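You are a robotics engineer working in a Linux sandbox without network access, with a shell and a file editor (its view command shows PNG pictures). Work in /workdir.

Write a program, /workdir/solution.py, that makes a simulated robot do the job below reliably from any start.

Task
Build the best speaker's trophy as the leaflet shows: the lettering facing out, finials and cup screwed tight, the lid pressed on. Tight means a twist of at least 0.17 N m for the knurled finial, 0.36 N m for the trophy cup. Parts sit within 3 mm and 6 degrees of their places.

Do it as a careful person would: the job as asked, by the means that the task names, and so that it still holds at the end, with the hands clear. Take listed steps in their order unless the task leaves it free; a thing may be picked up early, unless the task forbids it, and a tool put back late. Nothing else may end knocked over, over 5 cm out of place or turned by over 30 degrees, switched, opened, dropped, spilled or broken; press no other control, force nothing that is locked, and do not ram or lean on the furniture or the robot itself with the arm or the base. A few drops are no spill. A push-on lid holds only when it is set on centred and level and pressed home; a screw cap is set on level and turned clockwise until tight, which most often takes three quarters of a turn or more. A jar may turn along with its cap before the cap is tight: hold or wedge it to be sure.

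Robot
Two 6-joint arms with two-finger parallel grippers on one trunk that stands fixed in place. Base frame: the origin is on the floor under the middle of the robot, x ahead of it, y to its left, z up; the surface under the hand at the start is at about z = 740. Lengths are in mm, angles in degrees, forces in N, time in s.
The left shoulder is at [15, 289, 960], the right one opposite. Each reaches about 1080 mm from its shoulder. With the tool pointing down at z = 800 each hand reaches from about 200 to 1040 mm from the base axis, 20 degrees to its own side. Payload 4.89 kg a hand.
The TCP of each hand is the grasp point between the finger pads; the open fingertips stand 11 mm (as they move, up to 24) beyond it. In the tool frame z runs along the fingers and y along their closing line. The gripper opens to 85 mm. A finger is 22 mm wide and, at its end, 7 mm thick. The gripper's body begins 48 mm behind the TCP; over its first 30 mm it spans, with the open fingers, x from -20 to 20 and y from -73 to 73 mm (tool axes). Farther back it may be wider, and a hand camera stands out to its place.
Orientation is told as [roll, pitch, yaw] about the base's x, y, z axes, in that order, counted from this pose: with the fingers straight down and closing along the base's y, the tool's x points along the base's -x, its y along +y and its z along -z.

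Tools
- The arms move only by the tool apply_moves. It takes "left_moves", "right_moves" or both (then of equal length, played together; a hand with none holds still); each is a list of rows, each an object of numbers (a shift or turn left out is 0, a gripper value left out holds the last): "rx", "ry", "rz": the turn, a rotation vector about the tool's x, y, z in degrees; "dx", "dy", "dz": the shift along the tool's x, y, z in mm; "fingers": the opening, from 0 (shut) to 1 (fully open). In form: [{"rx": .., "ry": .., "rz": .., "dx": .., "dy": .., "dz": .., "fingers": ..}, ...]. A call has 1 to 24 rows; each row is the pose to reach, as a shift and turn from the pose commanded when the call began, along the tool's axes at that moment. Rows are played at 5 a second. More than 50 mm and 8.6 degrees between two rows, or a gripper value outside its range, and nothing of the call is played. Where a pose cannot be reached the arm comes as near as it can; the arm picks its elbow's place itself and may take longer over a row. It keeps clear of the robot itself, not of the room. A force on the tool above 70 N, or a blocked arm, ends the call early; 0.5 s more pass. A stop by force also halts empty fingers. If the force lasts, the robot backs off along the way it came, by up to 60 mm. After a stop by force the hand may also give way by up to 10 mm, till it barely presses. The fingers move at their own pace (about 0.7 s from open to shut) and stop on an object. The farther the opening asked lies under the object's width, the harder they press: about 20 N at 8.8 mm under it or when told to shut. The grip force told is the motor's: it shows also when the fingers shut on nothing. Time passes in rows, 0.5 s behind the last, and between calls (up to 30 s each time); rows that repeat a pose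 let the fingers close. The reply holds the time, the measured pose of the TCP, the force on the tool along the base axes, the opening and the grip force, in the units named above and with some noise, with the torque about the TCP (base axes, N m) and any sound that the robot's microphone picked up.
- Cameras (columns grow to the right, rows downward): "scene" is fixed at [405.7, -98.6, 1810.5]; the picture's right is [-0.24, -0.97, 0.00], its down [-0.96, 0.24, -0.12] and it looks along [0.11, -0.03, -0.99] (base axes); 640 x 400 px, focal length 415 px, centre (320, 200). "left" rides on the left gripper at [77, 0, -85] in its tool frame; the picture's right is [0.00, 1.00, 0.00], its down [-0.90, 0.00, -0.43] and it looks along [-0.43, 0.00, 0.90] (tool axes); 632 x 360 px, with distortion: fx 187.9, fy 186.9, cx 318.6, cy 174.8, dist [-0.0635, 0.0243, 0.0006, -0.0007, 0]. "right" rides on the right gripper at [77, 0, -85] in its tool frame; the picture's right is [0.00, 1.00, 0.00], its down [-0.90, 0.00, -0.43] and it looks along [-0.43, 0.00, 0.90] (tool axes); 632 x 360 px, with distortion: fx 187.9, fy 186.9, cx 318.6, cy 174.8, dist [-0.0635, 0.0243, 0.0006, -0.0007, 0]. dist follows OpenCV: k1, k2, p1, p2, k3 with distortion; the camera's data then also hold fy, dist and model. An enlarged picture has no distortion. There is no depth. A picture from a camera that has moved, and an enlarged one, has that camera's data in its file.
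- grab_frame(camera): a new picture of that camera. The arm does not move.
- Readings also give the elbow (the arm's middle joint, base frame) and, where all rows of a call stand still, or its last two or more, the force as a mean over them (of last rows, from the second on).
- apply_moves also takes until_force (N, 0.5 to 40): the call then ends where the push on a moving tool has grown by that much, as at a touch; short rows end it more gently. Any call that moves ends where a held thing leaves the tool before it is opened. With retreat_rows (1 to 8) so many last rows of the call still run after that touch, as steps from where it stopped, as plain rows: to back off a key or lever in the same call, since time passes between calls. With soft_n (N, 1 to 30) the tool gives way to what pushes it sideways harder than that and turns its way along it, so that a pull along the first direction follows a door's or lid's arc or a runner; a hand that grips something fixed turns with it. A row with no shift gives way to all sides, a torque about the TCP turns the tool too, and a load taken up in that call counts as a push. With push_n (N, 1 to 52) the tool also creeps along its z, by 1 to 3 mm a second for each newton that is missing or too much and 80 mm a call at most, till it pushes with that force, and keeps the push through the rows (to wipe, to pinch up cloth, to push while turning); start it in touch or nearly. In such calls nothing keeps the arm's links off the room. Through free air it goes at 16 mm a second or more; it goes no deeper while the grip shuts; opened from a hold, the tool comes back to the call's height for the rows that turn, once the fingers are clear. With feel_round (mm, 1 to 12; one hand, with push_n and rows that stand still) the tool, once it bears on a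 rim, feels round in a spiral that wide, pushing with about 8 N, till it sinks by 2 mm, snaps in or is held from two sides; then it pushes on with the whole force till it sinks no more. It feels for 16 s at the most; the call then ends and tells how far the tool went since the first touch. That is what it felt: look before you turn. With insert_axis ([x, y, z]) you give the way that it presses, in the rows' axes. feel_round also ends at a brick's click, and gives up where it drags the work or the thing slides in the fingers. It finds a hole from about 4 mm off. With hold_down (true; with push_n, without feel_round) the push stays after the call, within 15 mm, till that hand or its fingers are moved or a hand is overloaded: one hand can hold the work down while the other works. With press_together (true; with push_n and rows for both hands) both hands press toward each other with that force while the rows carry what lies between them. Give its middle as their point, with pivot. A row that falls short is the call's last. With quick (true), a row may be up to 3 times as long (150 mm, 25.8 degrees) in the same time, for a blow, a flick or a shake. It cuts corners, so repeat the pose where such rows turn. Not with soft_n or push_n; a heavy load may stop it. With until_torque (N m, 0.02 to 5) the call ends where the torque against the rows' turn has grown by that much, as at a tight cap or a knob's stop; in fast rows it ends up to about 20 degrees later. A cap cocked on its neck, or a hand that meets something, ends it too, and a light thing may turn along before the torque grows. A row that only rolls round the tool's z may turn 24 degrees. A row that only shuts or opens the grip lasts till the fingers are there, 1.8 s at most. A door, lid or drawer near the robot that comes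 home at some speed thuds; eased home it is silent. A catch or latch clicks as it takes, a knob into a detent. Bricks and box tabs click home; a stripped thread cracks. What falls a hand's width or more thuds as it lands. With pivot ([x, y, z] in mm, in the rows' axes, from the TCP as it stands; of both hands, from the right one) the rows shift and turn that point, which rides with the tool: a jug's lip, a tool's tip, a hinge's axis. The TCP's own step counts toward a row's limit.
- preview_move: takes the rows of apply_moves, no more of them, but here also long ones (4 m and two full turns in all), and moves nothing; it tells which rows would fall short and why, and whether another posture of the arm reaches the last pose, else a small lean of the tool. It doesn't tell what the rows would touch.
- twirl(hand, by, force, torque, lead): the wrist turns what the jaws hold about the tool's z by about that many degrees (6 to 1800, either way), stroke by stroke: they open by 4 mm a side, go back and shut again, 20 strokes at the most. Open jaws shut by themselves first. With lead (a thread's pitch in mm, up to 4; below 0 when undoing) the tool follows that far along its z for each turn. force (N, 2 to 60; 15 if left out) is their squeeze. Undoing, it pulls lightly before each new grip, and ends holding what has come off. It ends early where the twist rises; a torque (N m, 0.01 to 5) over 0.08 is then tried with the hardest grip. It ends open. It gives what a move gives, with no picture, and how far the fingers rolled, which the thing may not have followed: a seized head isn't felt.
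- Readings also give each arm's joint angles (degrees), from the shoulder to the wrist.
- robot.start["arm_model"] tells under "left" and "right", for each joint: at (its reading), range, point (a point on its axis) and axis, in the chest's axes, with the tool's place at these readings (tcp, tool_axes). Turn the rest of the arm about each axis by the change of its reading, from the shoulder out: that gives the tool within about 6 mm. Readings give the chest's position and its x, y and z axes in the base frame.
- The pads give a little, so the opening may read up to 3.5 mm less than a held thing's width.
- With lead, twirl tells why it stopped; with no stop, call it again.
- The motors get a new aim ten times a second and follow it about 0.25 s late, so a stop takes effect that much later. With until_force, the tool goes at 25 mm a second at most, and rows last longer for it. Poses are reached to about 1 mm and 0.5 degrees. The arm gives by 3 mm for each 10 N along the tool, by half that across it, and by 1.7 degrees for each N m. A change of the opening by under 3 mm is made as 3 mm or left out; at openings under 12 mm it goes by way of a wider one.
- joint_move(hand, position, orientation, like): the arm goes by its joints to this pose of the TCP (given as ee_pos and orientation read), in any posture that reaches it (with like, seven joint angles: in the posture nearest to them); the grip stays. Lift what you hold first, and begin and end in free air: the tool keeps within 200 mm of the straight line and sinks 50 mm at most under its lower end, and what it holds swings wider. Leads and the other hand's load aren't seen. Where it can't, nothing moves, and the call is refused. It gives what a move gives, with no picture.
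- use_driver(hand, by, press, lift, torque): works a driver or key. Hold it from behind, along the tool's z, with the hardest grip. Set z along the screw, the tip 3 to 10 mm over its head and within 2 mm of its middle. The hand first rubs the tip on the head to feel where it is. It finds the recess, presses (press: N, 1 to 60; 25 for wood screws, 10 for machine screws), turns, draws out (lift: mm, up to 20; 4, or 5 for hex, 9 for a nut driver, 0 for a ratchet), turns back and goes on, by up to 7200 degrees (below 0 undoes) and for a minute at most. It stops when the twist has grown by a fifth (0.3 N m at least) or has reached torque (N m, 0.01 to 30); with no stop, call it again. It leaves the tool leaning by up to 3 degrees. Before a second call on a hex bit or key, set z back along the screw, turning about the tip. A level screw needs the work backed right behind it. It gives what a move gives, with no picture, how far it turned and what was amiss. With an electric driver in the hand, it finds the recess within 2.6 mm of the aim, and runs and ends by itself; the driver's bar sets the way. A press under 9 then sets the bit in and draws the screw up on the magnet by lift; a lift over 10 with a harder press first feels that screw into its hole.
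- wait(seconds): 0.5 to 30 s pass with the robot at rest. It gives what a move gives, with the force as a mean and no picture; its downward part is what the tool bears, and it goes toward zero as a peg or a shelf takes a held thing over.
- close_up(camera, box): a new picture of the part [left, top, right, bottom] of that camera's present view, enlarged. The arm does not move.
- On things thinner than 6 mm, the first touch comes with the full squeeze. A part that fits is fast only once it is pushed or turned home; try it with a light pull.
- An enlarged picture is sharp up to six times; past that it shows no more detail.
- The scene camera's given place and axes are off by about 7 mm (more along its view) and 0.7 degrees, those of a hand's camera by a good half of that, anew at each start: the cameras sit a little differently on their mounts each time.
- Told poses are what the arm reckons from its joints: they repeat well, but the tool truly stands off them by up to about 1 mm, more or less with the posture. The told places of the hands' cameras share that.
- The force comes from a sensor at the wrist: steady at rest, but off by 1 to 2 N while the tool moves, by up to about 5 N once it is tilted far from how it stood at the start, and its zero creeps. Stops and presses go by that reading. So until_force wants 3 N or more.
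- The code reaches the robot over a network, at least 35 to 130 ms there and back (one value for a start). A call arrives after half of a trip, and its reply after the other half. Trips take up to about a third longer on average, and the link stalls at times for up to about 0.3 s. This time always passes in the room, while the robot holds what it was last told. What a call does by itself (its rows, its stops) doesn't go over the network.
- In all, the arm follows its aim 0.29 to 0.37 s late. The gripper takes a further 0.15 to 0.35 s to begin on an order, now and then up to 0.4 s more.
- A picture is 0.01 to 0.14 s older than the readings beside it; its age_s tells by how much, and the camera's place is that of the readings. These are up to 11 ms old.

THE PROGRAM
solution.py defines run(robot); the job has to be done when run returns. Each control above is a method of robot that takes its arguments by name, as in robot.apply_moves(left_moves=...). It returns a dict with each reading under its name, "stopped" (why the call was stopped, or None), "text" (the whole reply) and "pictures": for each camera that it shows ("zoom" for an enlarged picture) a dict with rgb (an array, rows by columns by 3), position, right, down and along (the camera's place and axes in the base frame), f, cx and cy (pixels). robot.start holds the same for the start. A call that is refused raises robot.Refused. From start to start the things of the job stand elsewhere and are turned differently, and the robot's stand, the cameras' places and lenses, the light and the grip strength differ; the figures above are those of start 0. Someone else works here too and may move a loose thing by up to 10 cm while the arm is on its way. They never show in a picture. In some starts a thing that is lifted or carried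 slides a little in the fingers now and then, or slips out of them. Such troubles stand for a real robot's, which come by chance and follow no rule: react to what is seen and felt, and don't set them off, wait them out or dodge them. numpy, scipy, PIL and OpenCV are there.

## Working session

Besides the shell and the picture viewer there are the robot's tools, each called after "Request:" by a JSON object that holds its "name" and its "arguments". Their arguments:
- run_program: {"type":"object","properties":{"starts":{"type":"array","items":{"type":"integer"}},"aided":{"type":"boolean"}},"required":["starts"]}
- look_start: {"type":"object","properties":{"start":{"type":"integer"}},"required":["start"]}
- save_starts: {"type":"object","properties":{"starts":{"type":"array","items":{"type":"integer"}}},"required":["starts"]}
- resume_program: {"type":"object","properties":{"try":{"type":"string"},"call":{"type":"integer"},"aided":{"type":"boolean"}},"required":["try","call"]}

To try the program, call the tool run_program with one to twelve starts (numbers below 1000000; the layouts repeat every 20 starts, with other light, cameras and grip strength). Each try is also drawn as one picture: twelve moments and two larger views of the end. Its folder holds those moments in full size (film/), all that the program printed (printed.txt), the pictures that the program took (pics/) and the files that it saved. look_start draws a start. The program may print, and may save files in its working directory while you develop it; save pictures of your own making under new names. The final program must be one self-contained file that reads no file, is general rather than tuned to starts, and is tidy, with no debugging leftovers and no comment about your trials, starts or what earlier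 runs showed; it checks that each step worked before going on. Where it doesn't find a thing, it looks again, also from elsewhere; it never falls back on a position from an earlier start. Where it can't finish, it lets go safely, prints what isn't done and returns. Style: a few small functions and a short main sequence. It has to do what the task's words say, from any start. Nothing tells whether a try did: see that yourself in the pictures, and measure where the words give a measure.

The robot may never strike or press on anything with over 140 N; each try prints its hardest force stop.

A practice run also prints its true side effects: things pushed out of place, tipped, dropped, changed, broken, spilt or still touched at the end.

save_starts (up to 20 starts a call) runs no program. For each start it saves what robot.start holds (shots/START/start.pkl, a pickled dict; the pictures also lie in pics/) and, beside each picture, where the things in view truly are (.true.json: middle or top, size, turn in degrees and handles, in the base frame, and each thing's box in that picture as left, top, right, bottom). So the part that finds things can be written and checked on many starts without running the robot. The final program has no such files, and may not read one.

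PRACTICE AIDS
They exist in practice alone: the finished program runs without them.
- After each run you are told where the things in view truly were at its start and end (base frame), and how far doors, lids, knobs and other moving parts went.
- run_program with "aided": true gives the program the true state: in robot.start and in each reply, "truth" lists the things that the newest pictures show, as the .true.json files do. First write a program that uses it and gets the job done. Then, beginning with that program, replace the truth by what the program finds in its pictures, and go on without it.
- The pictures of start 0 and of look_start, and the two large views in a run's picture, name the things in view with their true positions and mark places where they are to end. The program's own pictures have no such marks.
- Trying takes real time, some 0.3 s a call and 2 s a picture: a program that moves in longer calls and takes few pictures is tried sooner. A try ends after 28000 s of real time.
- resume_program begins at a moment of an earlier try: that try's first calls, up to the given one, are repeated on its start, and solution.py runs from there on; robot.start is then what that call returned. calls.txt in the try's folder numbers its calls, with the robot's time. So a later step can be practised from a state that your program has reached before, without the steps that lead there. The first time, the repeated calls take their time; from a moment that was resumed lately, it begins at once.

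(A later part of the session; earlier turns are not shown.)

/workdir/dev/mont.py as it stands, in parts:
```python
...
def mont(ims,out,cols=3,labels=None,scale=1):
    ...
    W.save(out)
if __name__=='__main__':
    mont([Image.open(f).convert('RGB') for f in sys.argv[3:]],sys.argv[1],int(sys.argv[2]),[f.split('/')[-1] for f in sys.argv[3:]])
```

View /workdir/tmp/a.png

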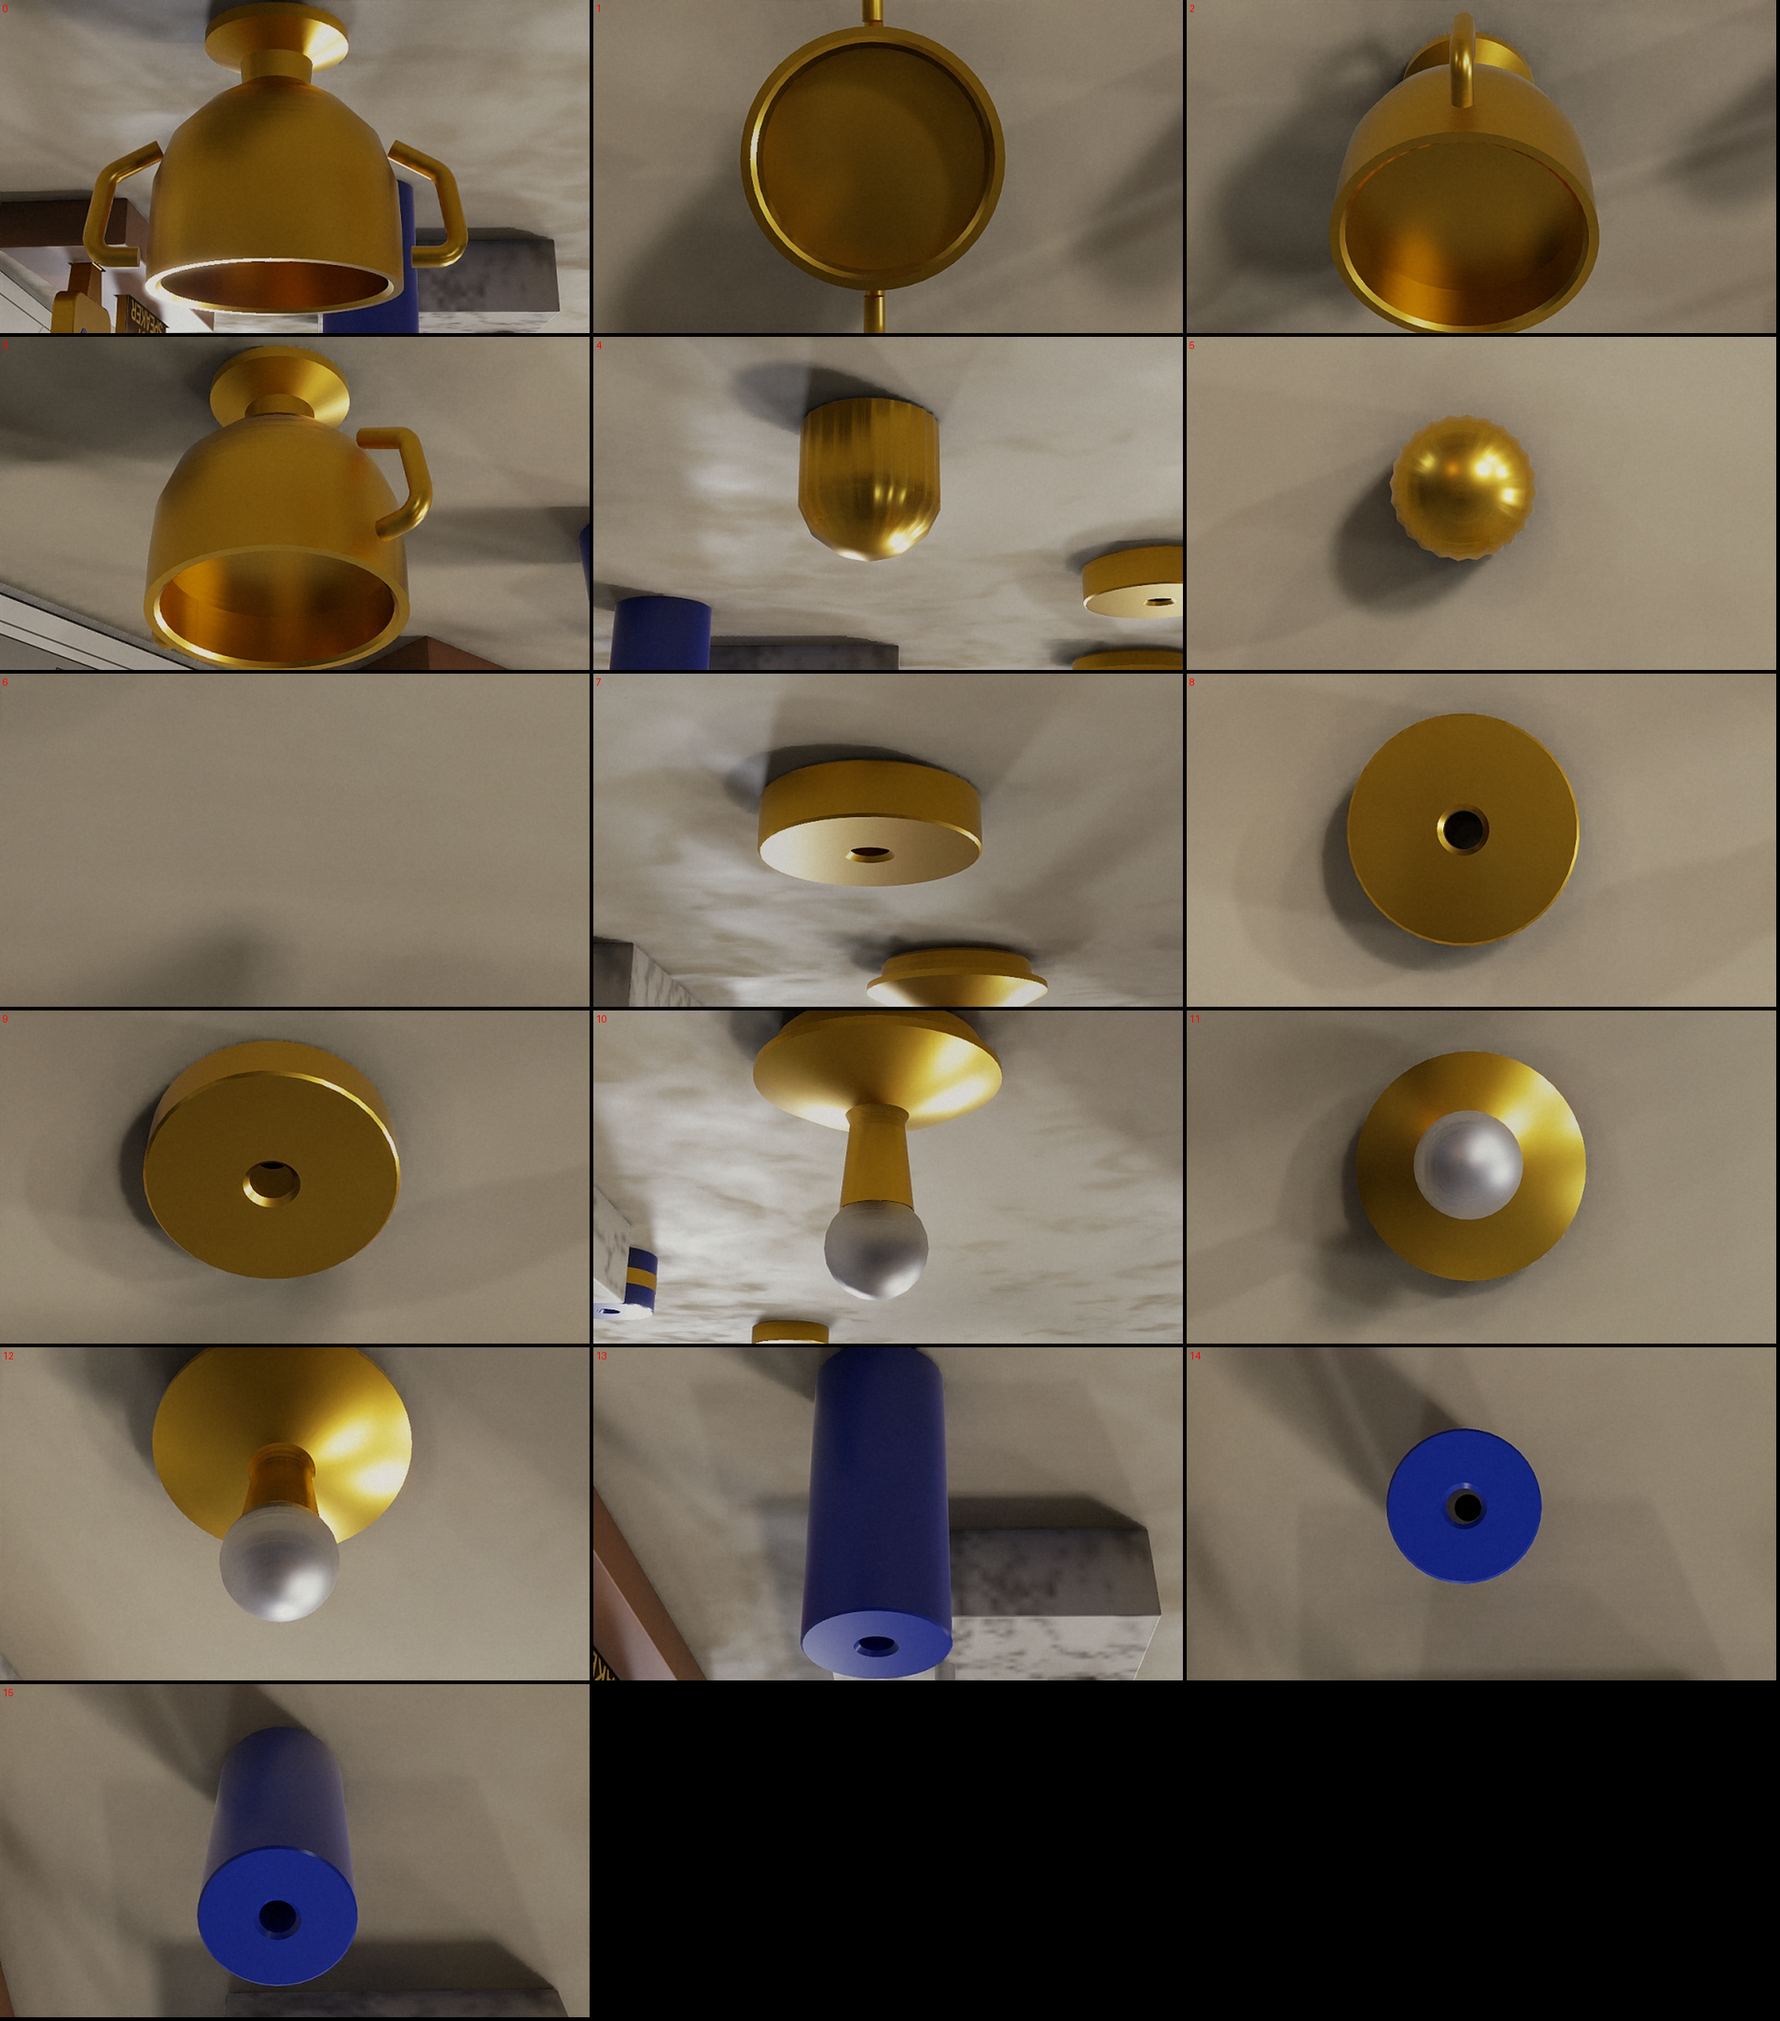

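View /workdir/tmp/b.png

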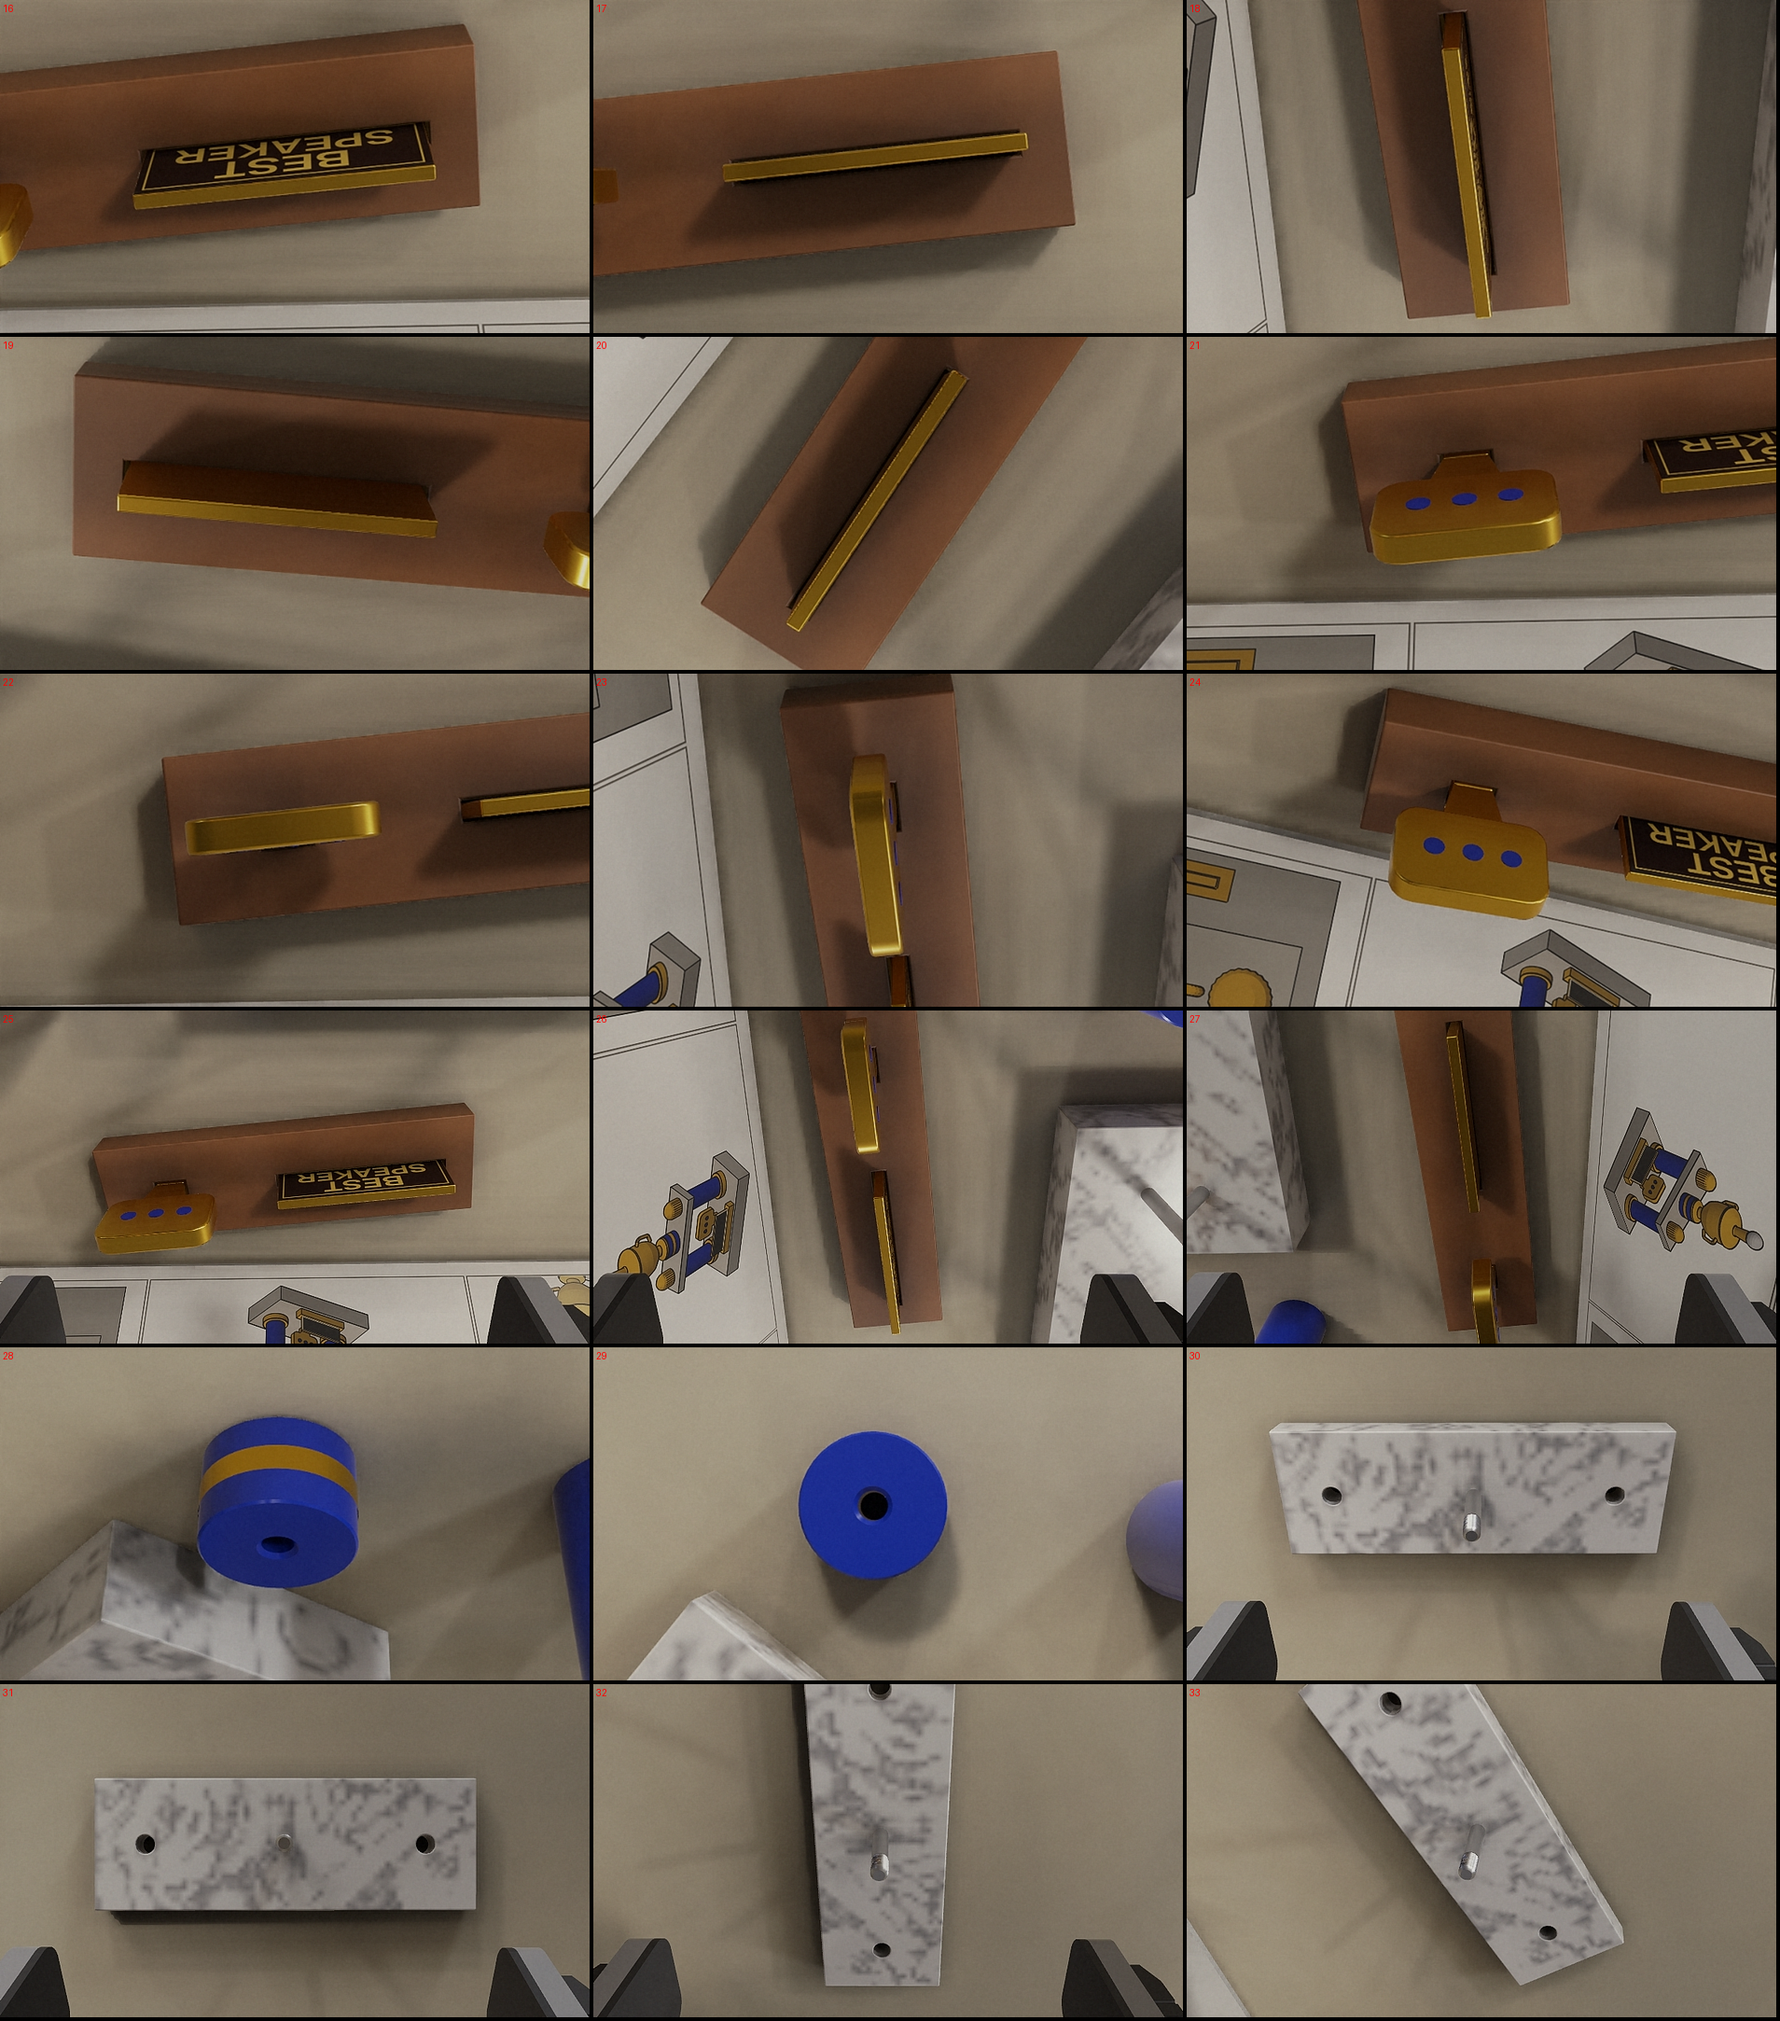

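```bash
cd /workdir; cat > dev/vis0.py <<'E'
import numpy as np, cv2
from scipy.spatial import ConvexHull
from scipy.spatial.transform import Rotation as Rot
from scipy.ndimage import map_coordinates
from scipy.optimize import least_squares
def pose(p=(0,0,0),w=(0,0,0)):
    T=np.eye(4); T[:3,:3]=Rot.from_rotvec(np.array(w,float),degrees=True).as_matrix(); T[:3,3]=p; return T
def app(T,P): return P@T[:3,:3].T+T[:3,3]
class View:
    def __init__(s,pic):
        s.pic=pic; s.rgb=pic['rgb']; s.told=np.eye(4)
        s.told[:3,:3]=Rot.from_matrix(np.column_stack([pic['right'],pic['down'],pic['along']])).as_matrix(); s.told[:3,3]=pic['position']
        s.T=s.told; s.k=1.
    def project(s,P,T=None,k=None):
        T=s.T if T is None else T; k=s.k if k is None else k
        c=(P-T[:3,3])@T[:3,:3]; x=k*c[...,:2]/c[...,2:]; p=s.pic
        if 'dist' in p:
            r2=(x*x).sum(-1,keepdims=True); k1,k2,p1,p2,_=p['dist']; a,b=x[...,:1],x[...,1:]
            x=x*(1+k1*r2+k2*r2*r2)+np.concatenate([2*p1*a*b+p2*(r2+2*a*a),p1*(r2+2*b*b)+2*p2*a*b],-1)
        return x*[p['f'],p.get('fy',p['f'])]+[p['cx']-.5,p['cy']-.5]
    def ray(s,uv):
        p=s.pic; x=(np.array(uv,float)-[p['cx']-.5,p['cy']-.5])/p['f']/s.k
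        return np.concatenate([x,np.ones_like(x[...,:1])],-1)@s.T[:3,:3].T
    def hit(s,uv,z):
        d=s.ray(uv); return s.T[:3,3]+d*((z-s.T[2,3])/d[...,2:])
    def ortho(s,O,ex,ey,xr,yr,res):
        X,Y=np.meshgrid(np.arange(xr[0],xr[1],1/res),np.arange(yr[1],yr[0],-1/res))
        uv=s.project(O+X[...,None]*ex+Y[...,None]*ey).astype(np.float32)
        return cv2.remap(s.rgb,uv[...,0],uv[...,1],cv2.INTER_CUBIC)
E
cat > dev/cal0.py <<'E'
import sys,pickle; sys.path.insert(0,'dev')
from vis0 import *; from mont import *
L=pickle.load(open('runs/003_start6/log.pkl','rb'))
V=[View(l['pic']) for l in L if 'dist' not in l['pic']]
# marble texture tracks on the base's top, matched in rectified pictures
O=np.array([558,-92,765.]); ex=np.array([0,-1.,0]); ey=np.array([1.,0,0])
res=4
ims=[v.ortho(O,ex,ey,(-100,100),(-60,60),res) for v in V]
mont(ims[0::4],'tmp/a.png',2)
E
python3 dev/cal0.py
```

```text
(no output)
```

View /workdir/tmp/a.png

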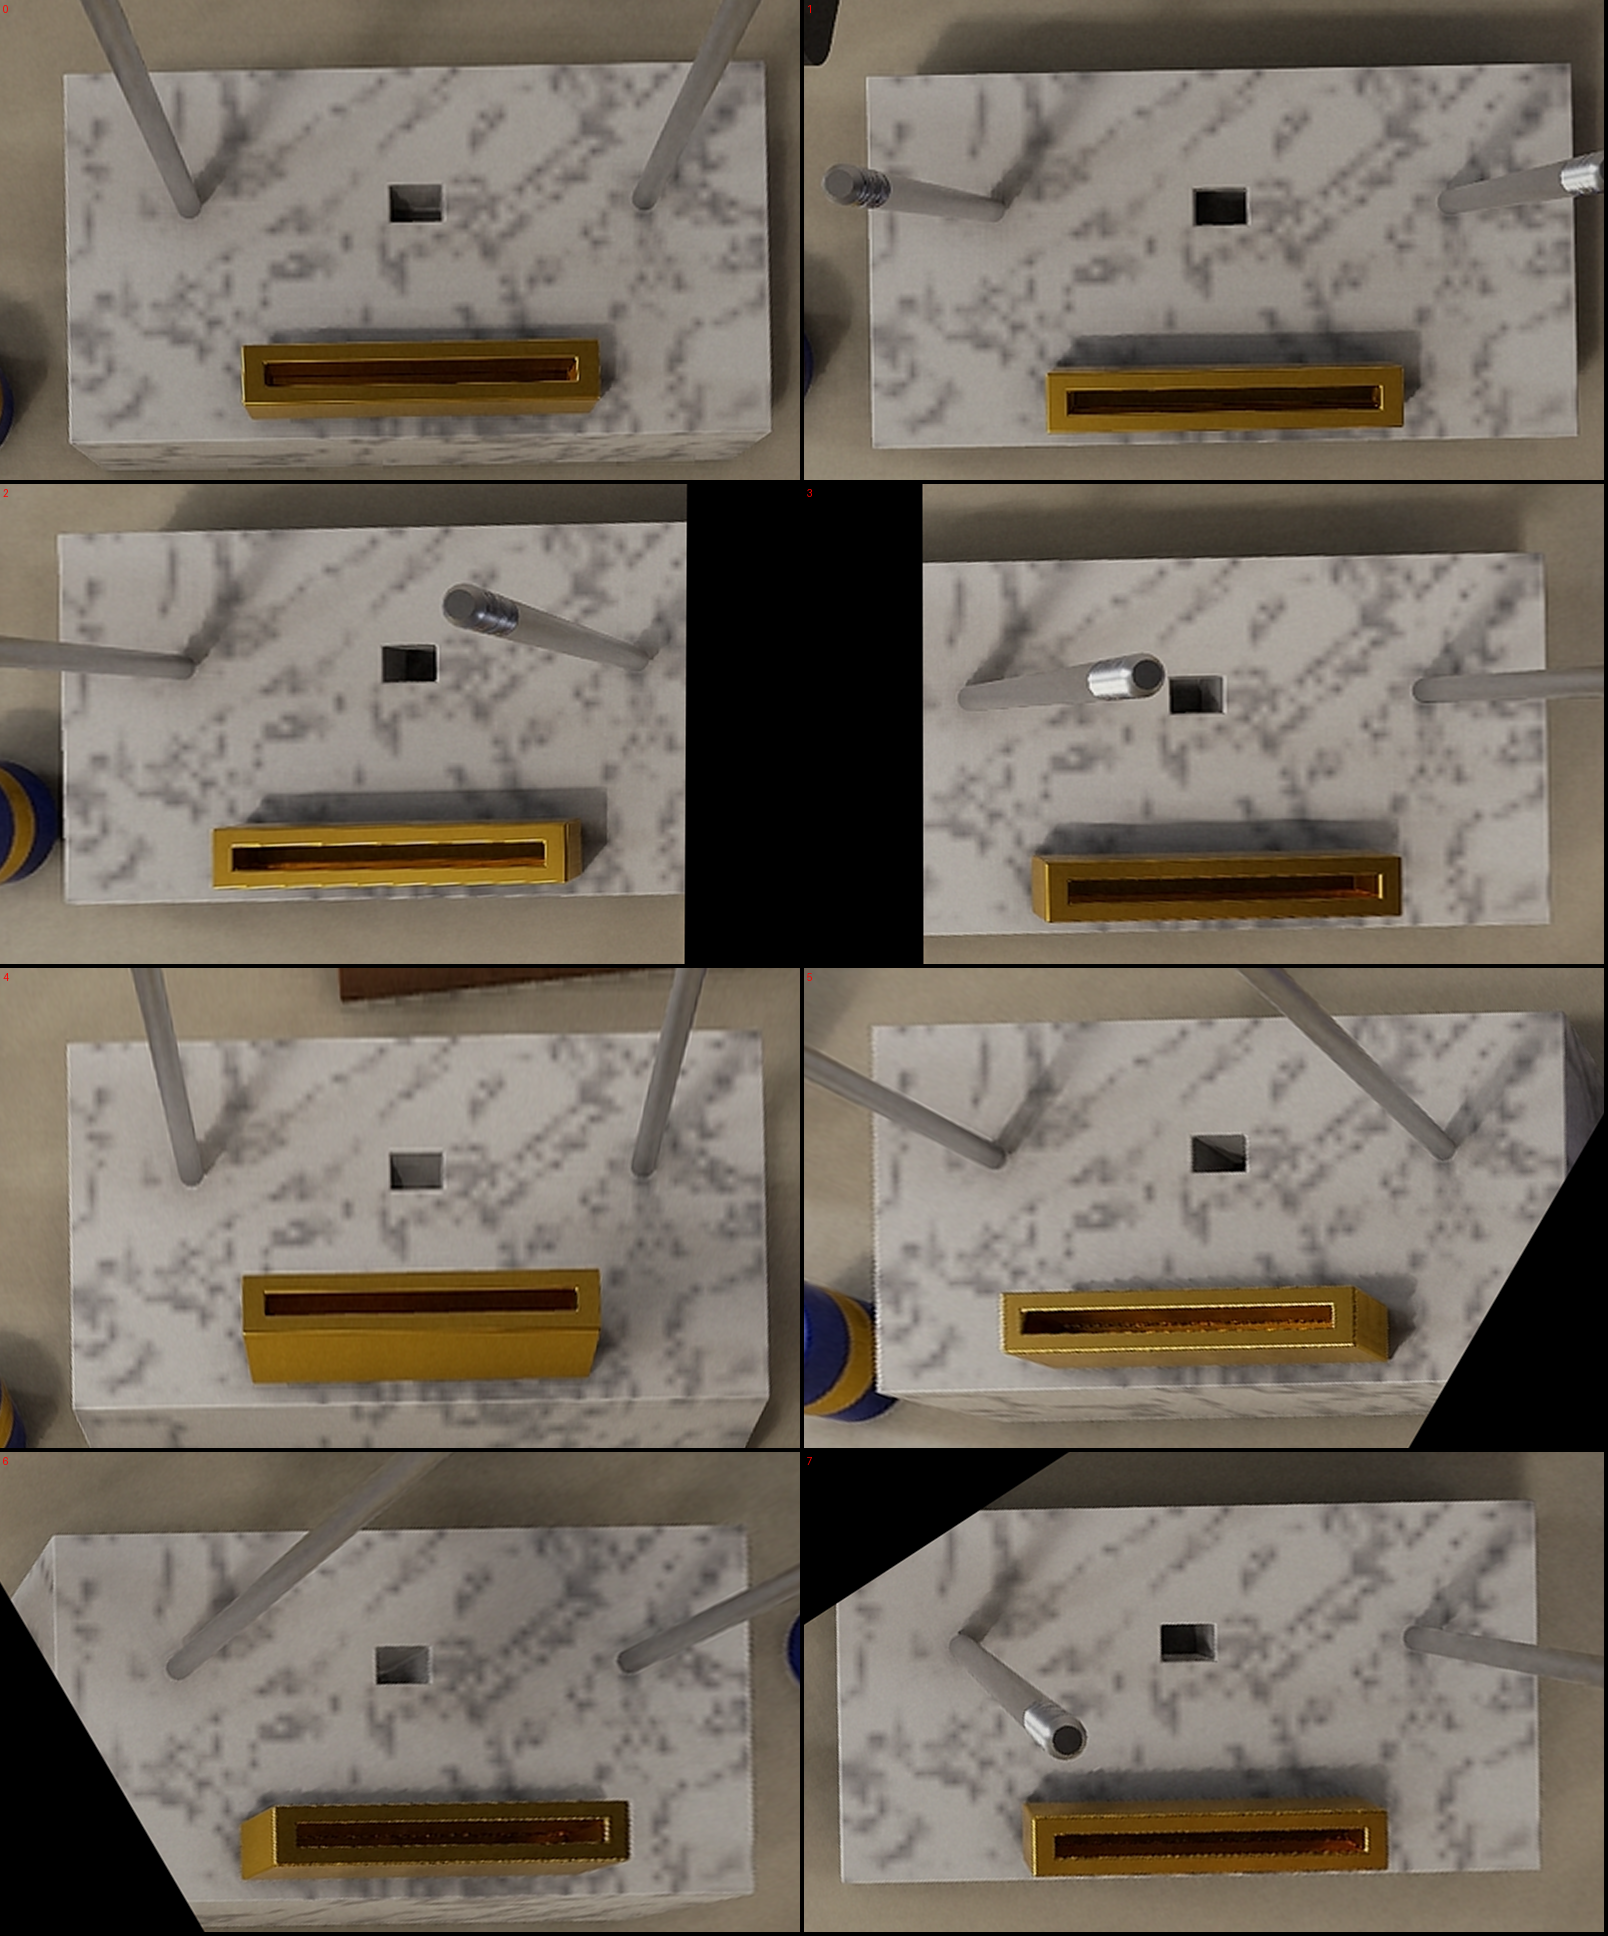

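```bash
cd /workdir; cat > dev/cal0.py <<'E'
import sys,pickle; sys.path.insert(0,'dev')
from vis0 import *; from mont import *
np.set_printoptions(precision=3,suppress=True,linewidth=160)
L=pickle.load(open('runs/003_start6/log.pkl','rb'))
V=[View(l['pic']) for l in L if 'dist' not in l['pic']]
O=np.array([558,-92,765.]); ex=np.array([0,-1.,0]); ey=np.array([1.,0,0])
res=4
def ortho(v,z): return cv2.cvtColor(v.ortho(np.r_[O[:2],z],ex,ey,(-100,100),(-60,60),res),cv2.COLOR_RGB2GRAY)
z=765; x0=np.zeros(8); x0[6]=z
for it in range(3):
    ims=[ortho(v,z) for v in V]
    pts=cv2.goodFeaturesToTrack(ims[4],200,.01,20,blockSize=9)[:,0]
    W=lambda q: np.r_[O[:2],z]+(q[0]/res-100)*ex+(60-q[1]/res)*ey
    pts=[q for q in pts if abs(q[0]/res-100)<76 and -15<60-q[1]/res<36]
    obs=[]
    for i,q in enumerate(pts):
        x,y=map(int,q); t=ims[4][y-20:y+21,x-20:x+21]
        for j,im in enumerate(ims):
            m=30 if it==0 else 8
            s=cv2.matchTemplate(im[y-20-m:y+21+m,x-20-m:x+21+m],t,cv2.TM_CCOEFF_NORMED)
            _,b,_,(a,c)=cv2.minMaxLoc(s)
            if b>.9 and 0<a<2*m and 0<c<2*m:
                da=.5*(s[c,a-1]-s[c,a+1])/(s[c,a-1]+s[c,a+1]-2*b); dc=.5*(s[c-1,a]-s[c+1,a])/(s[c-1,a]+s[c+1,a]-2*b)
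                obs.append((i,j,V[j].project(W([x+a+da-m,y+c+dc-m]))))
    I=np.array([o[0] for o in obs]);J=np.array([o[1] for o in obs]);U=np.array([o[2] for o in obs])
    def resid(x):
        P=np.zeros((len(I),3))
        for j,v in enumerate(V):
            v.T=v.told@pose(x[:3],x[3:6]); v.k=1+x[7]/100
            P[J==j]=v.hit(U[J==j],x[6])
        M=np.array([P[I==i].mean(0) for i in range(len(pts))])
        return (P-M[I])[:,:2].ravel()
    s=least_squares(resid,x0,loss='soft_l1',f_scale=.2); x0=s.x; r=resid(x0); z=x0[6]
    print(len(obs),x0,r.std(),np.sqrt(np.diag(np.linalg.inv(s.jac.T@s.jac)))*.2)
r=r.reshape(-1,2)
for j in range(len(V)): 
    if (J==j).any(): print(j,(J==j).sum(),r[J==j].mean(0),r[J==j].std(0))
np.save('tmp/cal6.npy',x0)
E
python3 dev/cal0.py
```

```text
1016 [  3.062   1.92   11.782  -0.162   0.139  -0.053 767.635   1.184] 0.4286793512934499 [0.098 0.096 0.826 0.023 0.021 0.052 0.039 0.339]
1168 [  2.874   1.773   8.818  -0.21    0.201  -0.288 767.663  -0.417] 0.16997381023366973 [0.081 0.086 0.548 0.02  0.018 0.029 0.035 0.209]
1161 [  2.81    1.797   9.028  -0.204   0.217  -0.315 767.666  -0.482] 0.1638711887521745 [0.081 0.088 0.569 0.021 0.018 0.03  0.035 0.218]
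0 59 [0.013 0.066] [0.049 0.224]
1 58 [0.081 0.055] [0.043 0.198]
2 5 [ 0.072 -0.005] [0.038 0.023]
3 10 [-0.009  0.1  ] [0.112 0.293]
4 74 [-0.01  -0.034] [0.072 0.099]
5 68 [ 0.05  -0.065] [0.074 0.088]
6 23 [0.064 0.076] [0.072 0.087]
7 43 [ 0.05  -0.004] [0.051 0.038]
8 52 [ 0.    -0.101] [0.154 0.153]
9 35 [ 0.133 -0.183] [0.051 0.179]
11 31 [ 0.017 -0.143] [0.048 0.17 ]
12 60 [-0.021  0.059] [0.096 0.145]
13 41 [-0.005  0.11 ] [0.053 0.182]
14 27 [-0.108  0.13 ] [0.103 0.248]
15 1 [-0.183 -0.16 ] [0. 0.]
16 53 [-0.078  0.032] [0.107 0.228]
17 53 [-0.051  0.051] [0.116 0.279]
20 59 [-0.078  0.051] [0.098 0.217]
21 55 [0.065 0.088] [0.104 0.195]
23 40 [0.056 0.022] [0.17 0.24]
24 58 [-0.044  0.033] [0.096 0.22 ]
25 58 [-0.001 -0.072] [0.102 0.253]
26 42 [-0.08  -0.067] [0.085 0.242]
28 58 [-0.034 -0.073] [0.148 0.126]
29 49 [-0.027  0.01 ] [0.079 0.115]
30 40 [ 0.063 -0.007] [0.16  0.151]
31 9 [-0.034 -0.217] [0.085 0.035]
```

```bash
cd /workdir; sed -i 's/x0=np.zeros(8)/x0=np.zeros(9)/; s/v.k=1+x\[7\]\/100/v.k=np.array([1+x[7]\/100,1+x[8]\/100])/' dev/cal0.py; python3 dev/cal0.py
```

```text
1016 [  3.053   2.24   12.496  -0.081   0.14   -0.06  767.519   1.056   0.827] 0.4276176176633429 [0.098 0.125 0.838 0.031 0.021 0.052 0.049 0.342 0.351]
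1139 [  2.895   2.243   9.947  -0.092   0.195  -0.282 767.499  -0.522  -0.809] 0.16919004161193996 [0.082 0.122 0.595 0.03  0.018 0.03  0.046 0.214 0.226]
1155 [  2.863   2.197   9.634  -0.102   0.203  -0.308 767.51   -0.416  -0.671] 0.16684009474723285 [0.081 0.123 0.614 0.03  0.018 0.03  0.046 0.22  0.233]
0 58 [0.053 0.059] [0.079 0.193]
1 58 [0.121 0.056] [0.082 0.175]
2 5 [ 0.121 -0.046] [0.038 0.01 ]
3 8 [0.022 0.147] [0.119 0.359]
4 74 [-0.024 -0.027] [0.074 0.085]
5 68 [ 0.032 -0.063] [0.08  0.076]
6 24 [0.048 0.042] [0.068 0.079]
7 42 [0.036 0.017] [0.048 0.038]
8 53 [ 0.004 -0.113] [0.163 0.292]
9 35 [ 0.135 -0.157] [0.06  0.162]
11 31 [ 0.026 -0.145] [0.053 0.146]
12 60 [-0.025  0.033] [0.11  0.153]
13 39 [-0.006  0.089] [0.053 0.184]
14 27 [-0.108  0.133] [0.116 0.219]
15 1 [-0.274 -0.266] [0. 0.]
16 52 [-0.079  0.035] [0.107 0.215]
17 54 [-0.059  0.048] [0.124 0.263]
20 61 [-0.087  0.038] [0.152 0.214]
21 56 [0.065 0.07 ] [0.091 0.192]
23 40 [0.04  0.036] [0.11  0.175]
24 57 [-0.054  0.052] [0.096 0.23 ]
25 56 [-0.01  -0.047] [0.102 0.263]
26 41 [-0.085 -0.04 ] [0.094 0.252]
28 58 [-0.026 -0.079] [0.147 0.152]
29 48 [-0.029  0.013] [0.072 0.119]
30 40 [ 0.079 -0.019] [0.172 0.18 ]
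31 9 [-0.054 -0.22 ] [0.088 0.032]
```

```bash
cd /workdir; cat > dev/cal1.py <<'E'
import sys,pickle; sys.path.insert(0,'dev')
from vis0 import *; from mont import *
np.set_printoptions(precision=2,suppress=True,linewidth=160)
x=np.array([2.85,2.0,9.3,-.16,.21,-.31,0,-.5])
def load(run):
    V=[View(l['pic']) for l in pickle.load(open(f'runs/{run}/log.pkl','rb')) if 'dist' not in l['pic']]
    for v in V: v.T=v.told@pose(x[:3],x[3:6]); v.k=1+x[7]/100
    return V
def grid(im,xr,yr,res,step=5):
    im=im.copy(); ov=im.copy()
    for a in range(int(np.ceil(xr[0]/step))*step,int(xr[1]),step):
        c=int(round((a-xr[0])*res)); cv2.line(ov,(c,0),(c,im.shape[0]),(0,255,255),1)
        if a%(2*step)==0: cv2.putText(im,str(a),(c+2,im.shape[0]-4),0,.4,(255,255,255)); cv2.putText(ov,str(a),(c+2,im.shape[0]-4),0,.4,(255,255,255))
    for a in range(int(np.ceil(yr[0]/step))*step,int(yr[1]),step):
        c=int(round((yr[1]-a)*res)); cv2.line(ov,(0,c),(im.shape[1],c),(0,255,255),1)
        if a%(2*step)==0: cv2.putText(im,str(a),(2,c-2),0,.4,(255,255,255)); cv2.putText(ov,str(a),(2,c-2),0,.4,(255,255,255))
    return cv2.addWeighted(im,.7,ov,.3,0)
def side(v,c,xr,yr,res,ex=None):
    c=np.array(c,float)
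    if ex is None:
        d=c-v.T[:3,3]; ex=np.cross(d,[0,0,1]); ex/=np.linalg.norm(ex)
    return grid(v.ortho(c,ex,np.array([0,0,1.]),xr,yr,res),xr,yr,res)
if __name__=='__main__':
    V=load('004_start6')
    a=np.radians(-84); e=np.array([np.cos(a),np.sin(a),0]); n=np.array([e[1],-e[0],0])
    mont([side(V[0],[617,-348,740],(-45,45),(-10,70),8),side(V[10],[422,-149,740],(-45,45),(-10,70),8),side(V[4],[523,-379,740],(-22,22),(-6,34),16),
      side(V[24],np.array([688,-197,740])+4*n,(-45,45),(-10,70),8,e)],'tmp/a.png',2)
E
python3 dev/cal1.py
```

```text
(no output)
```

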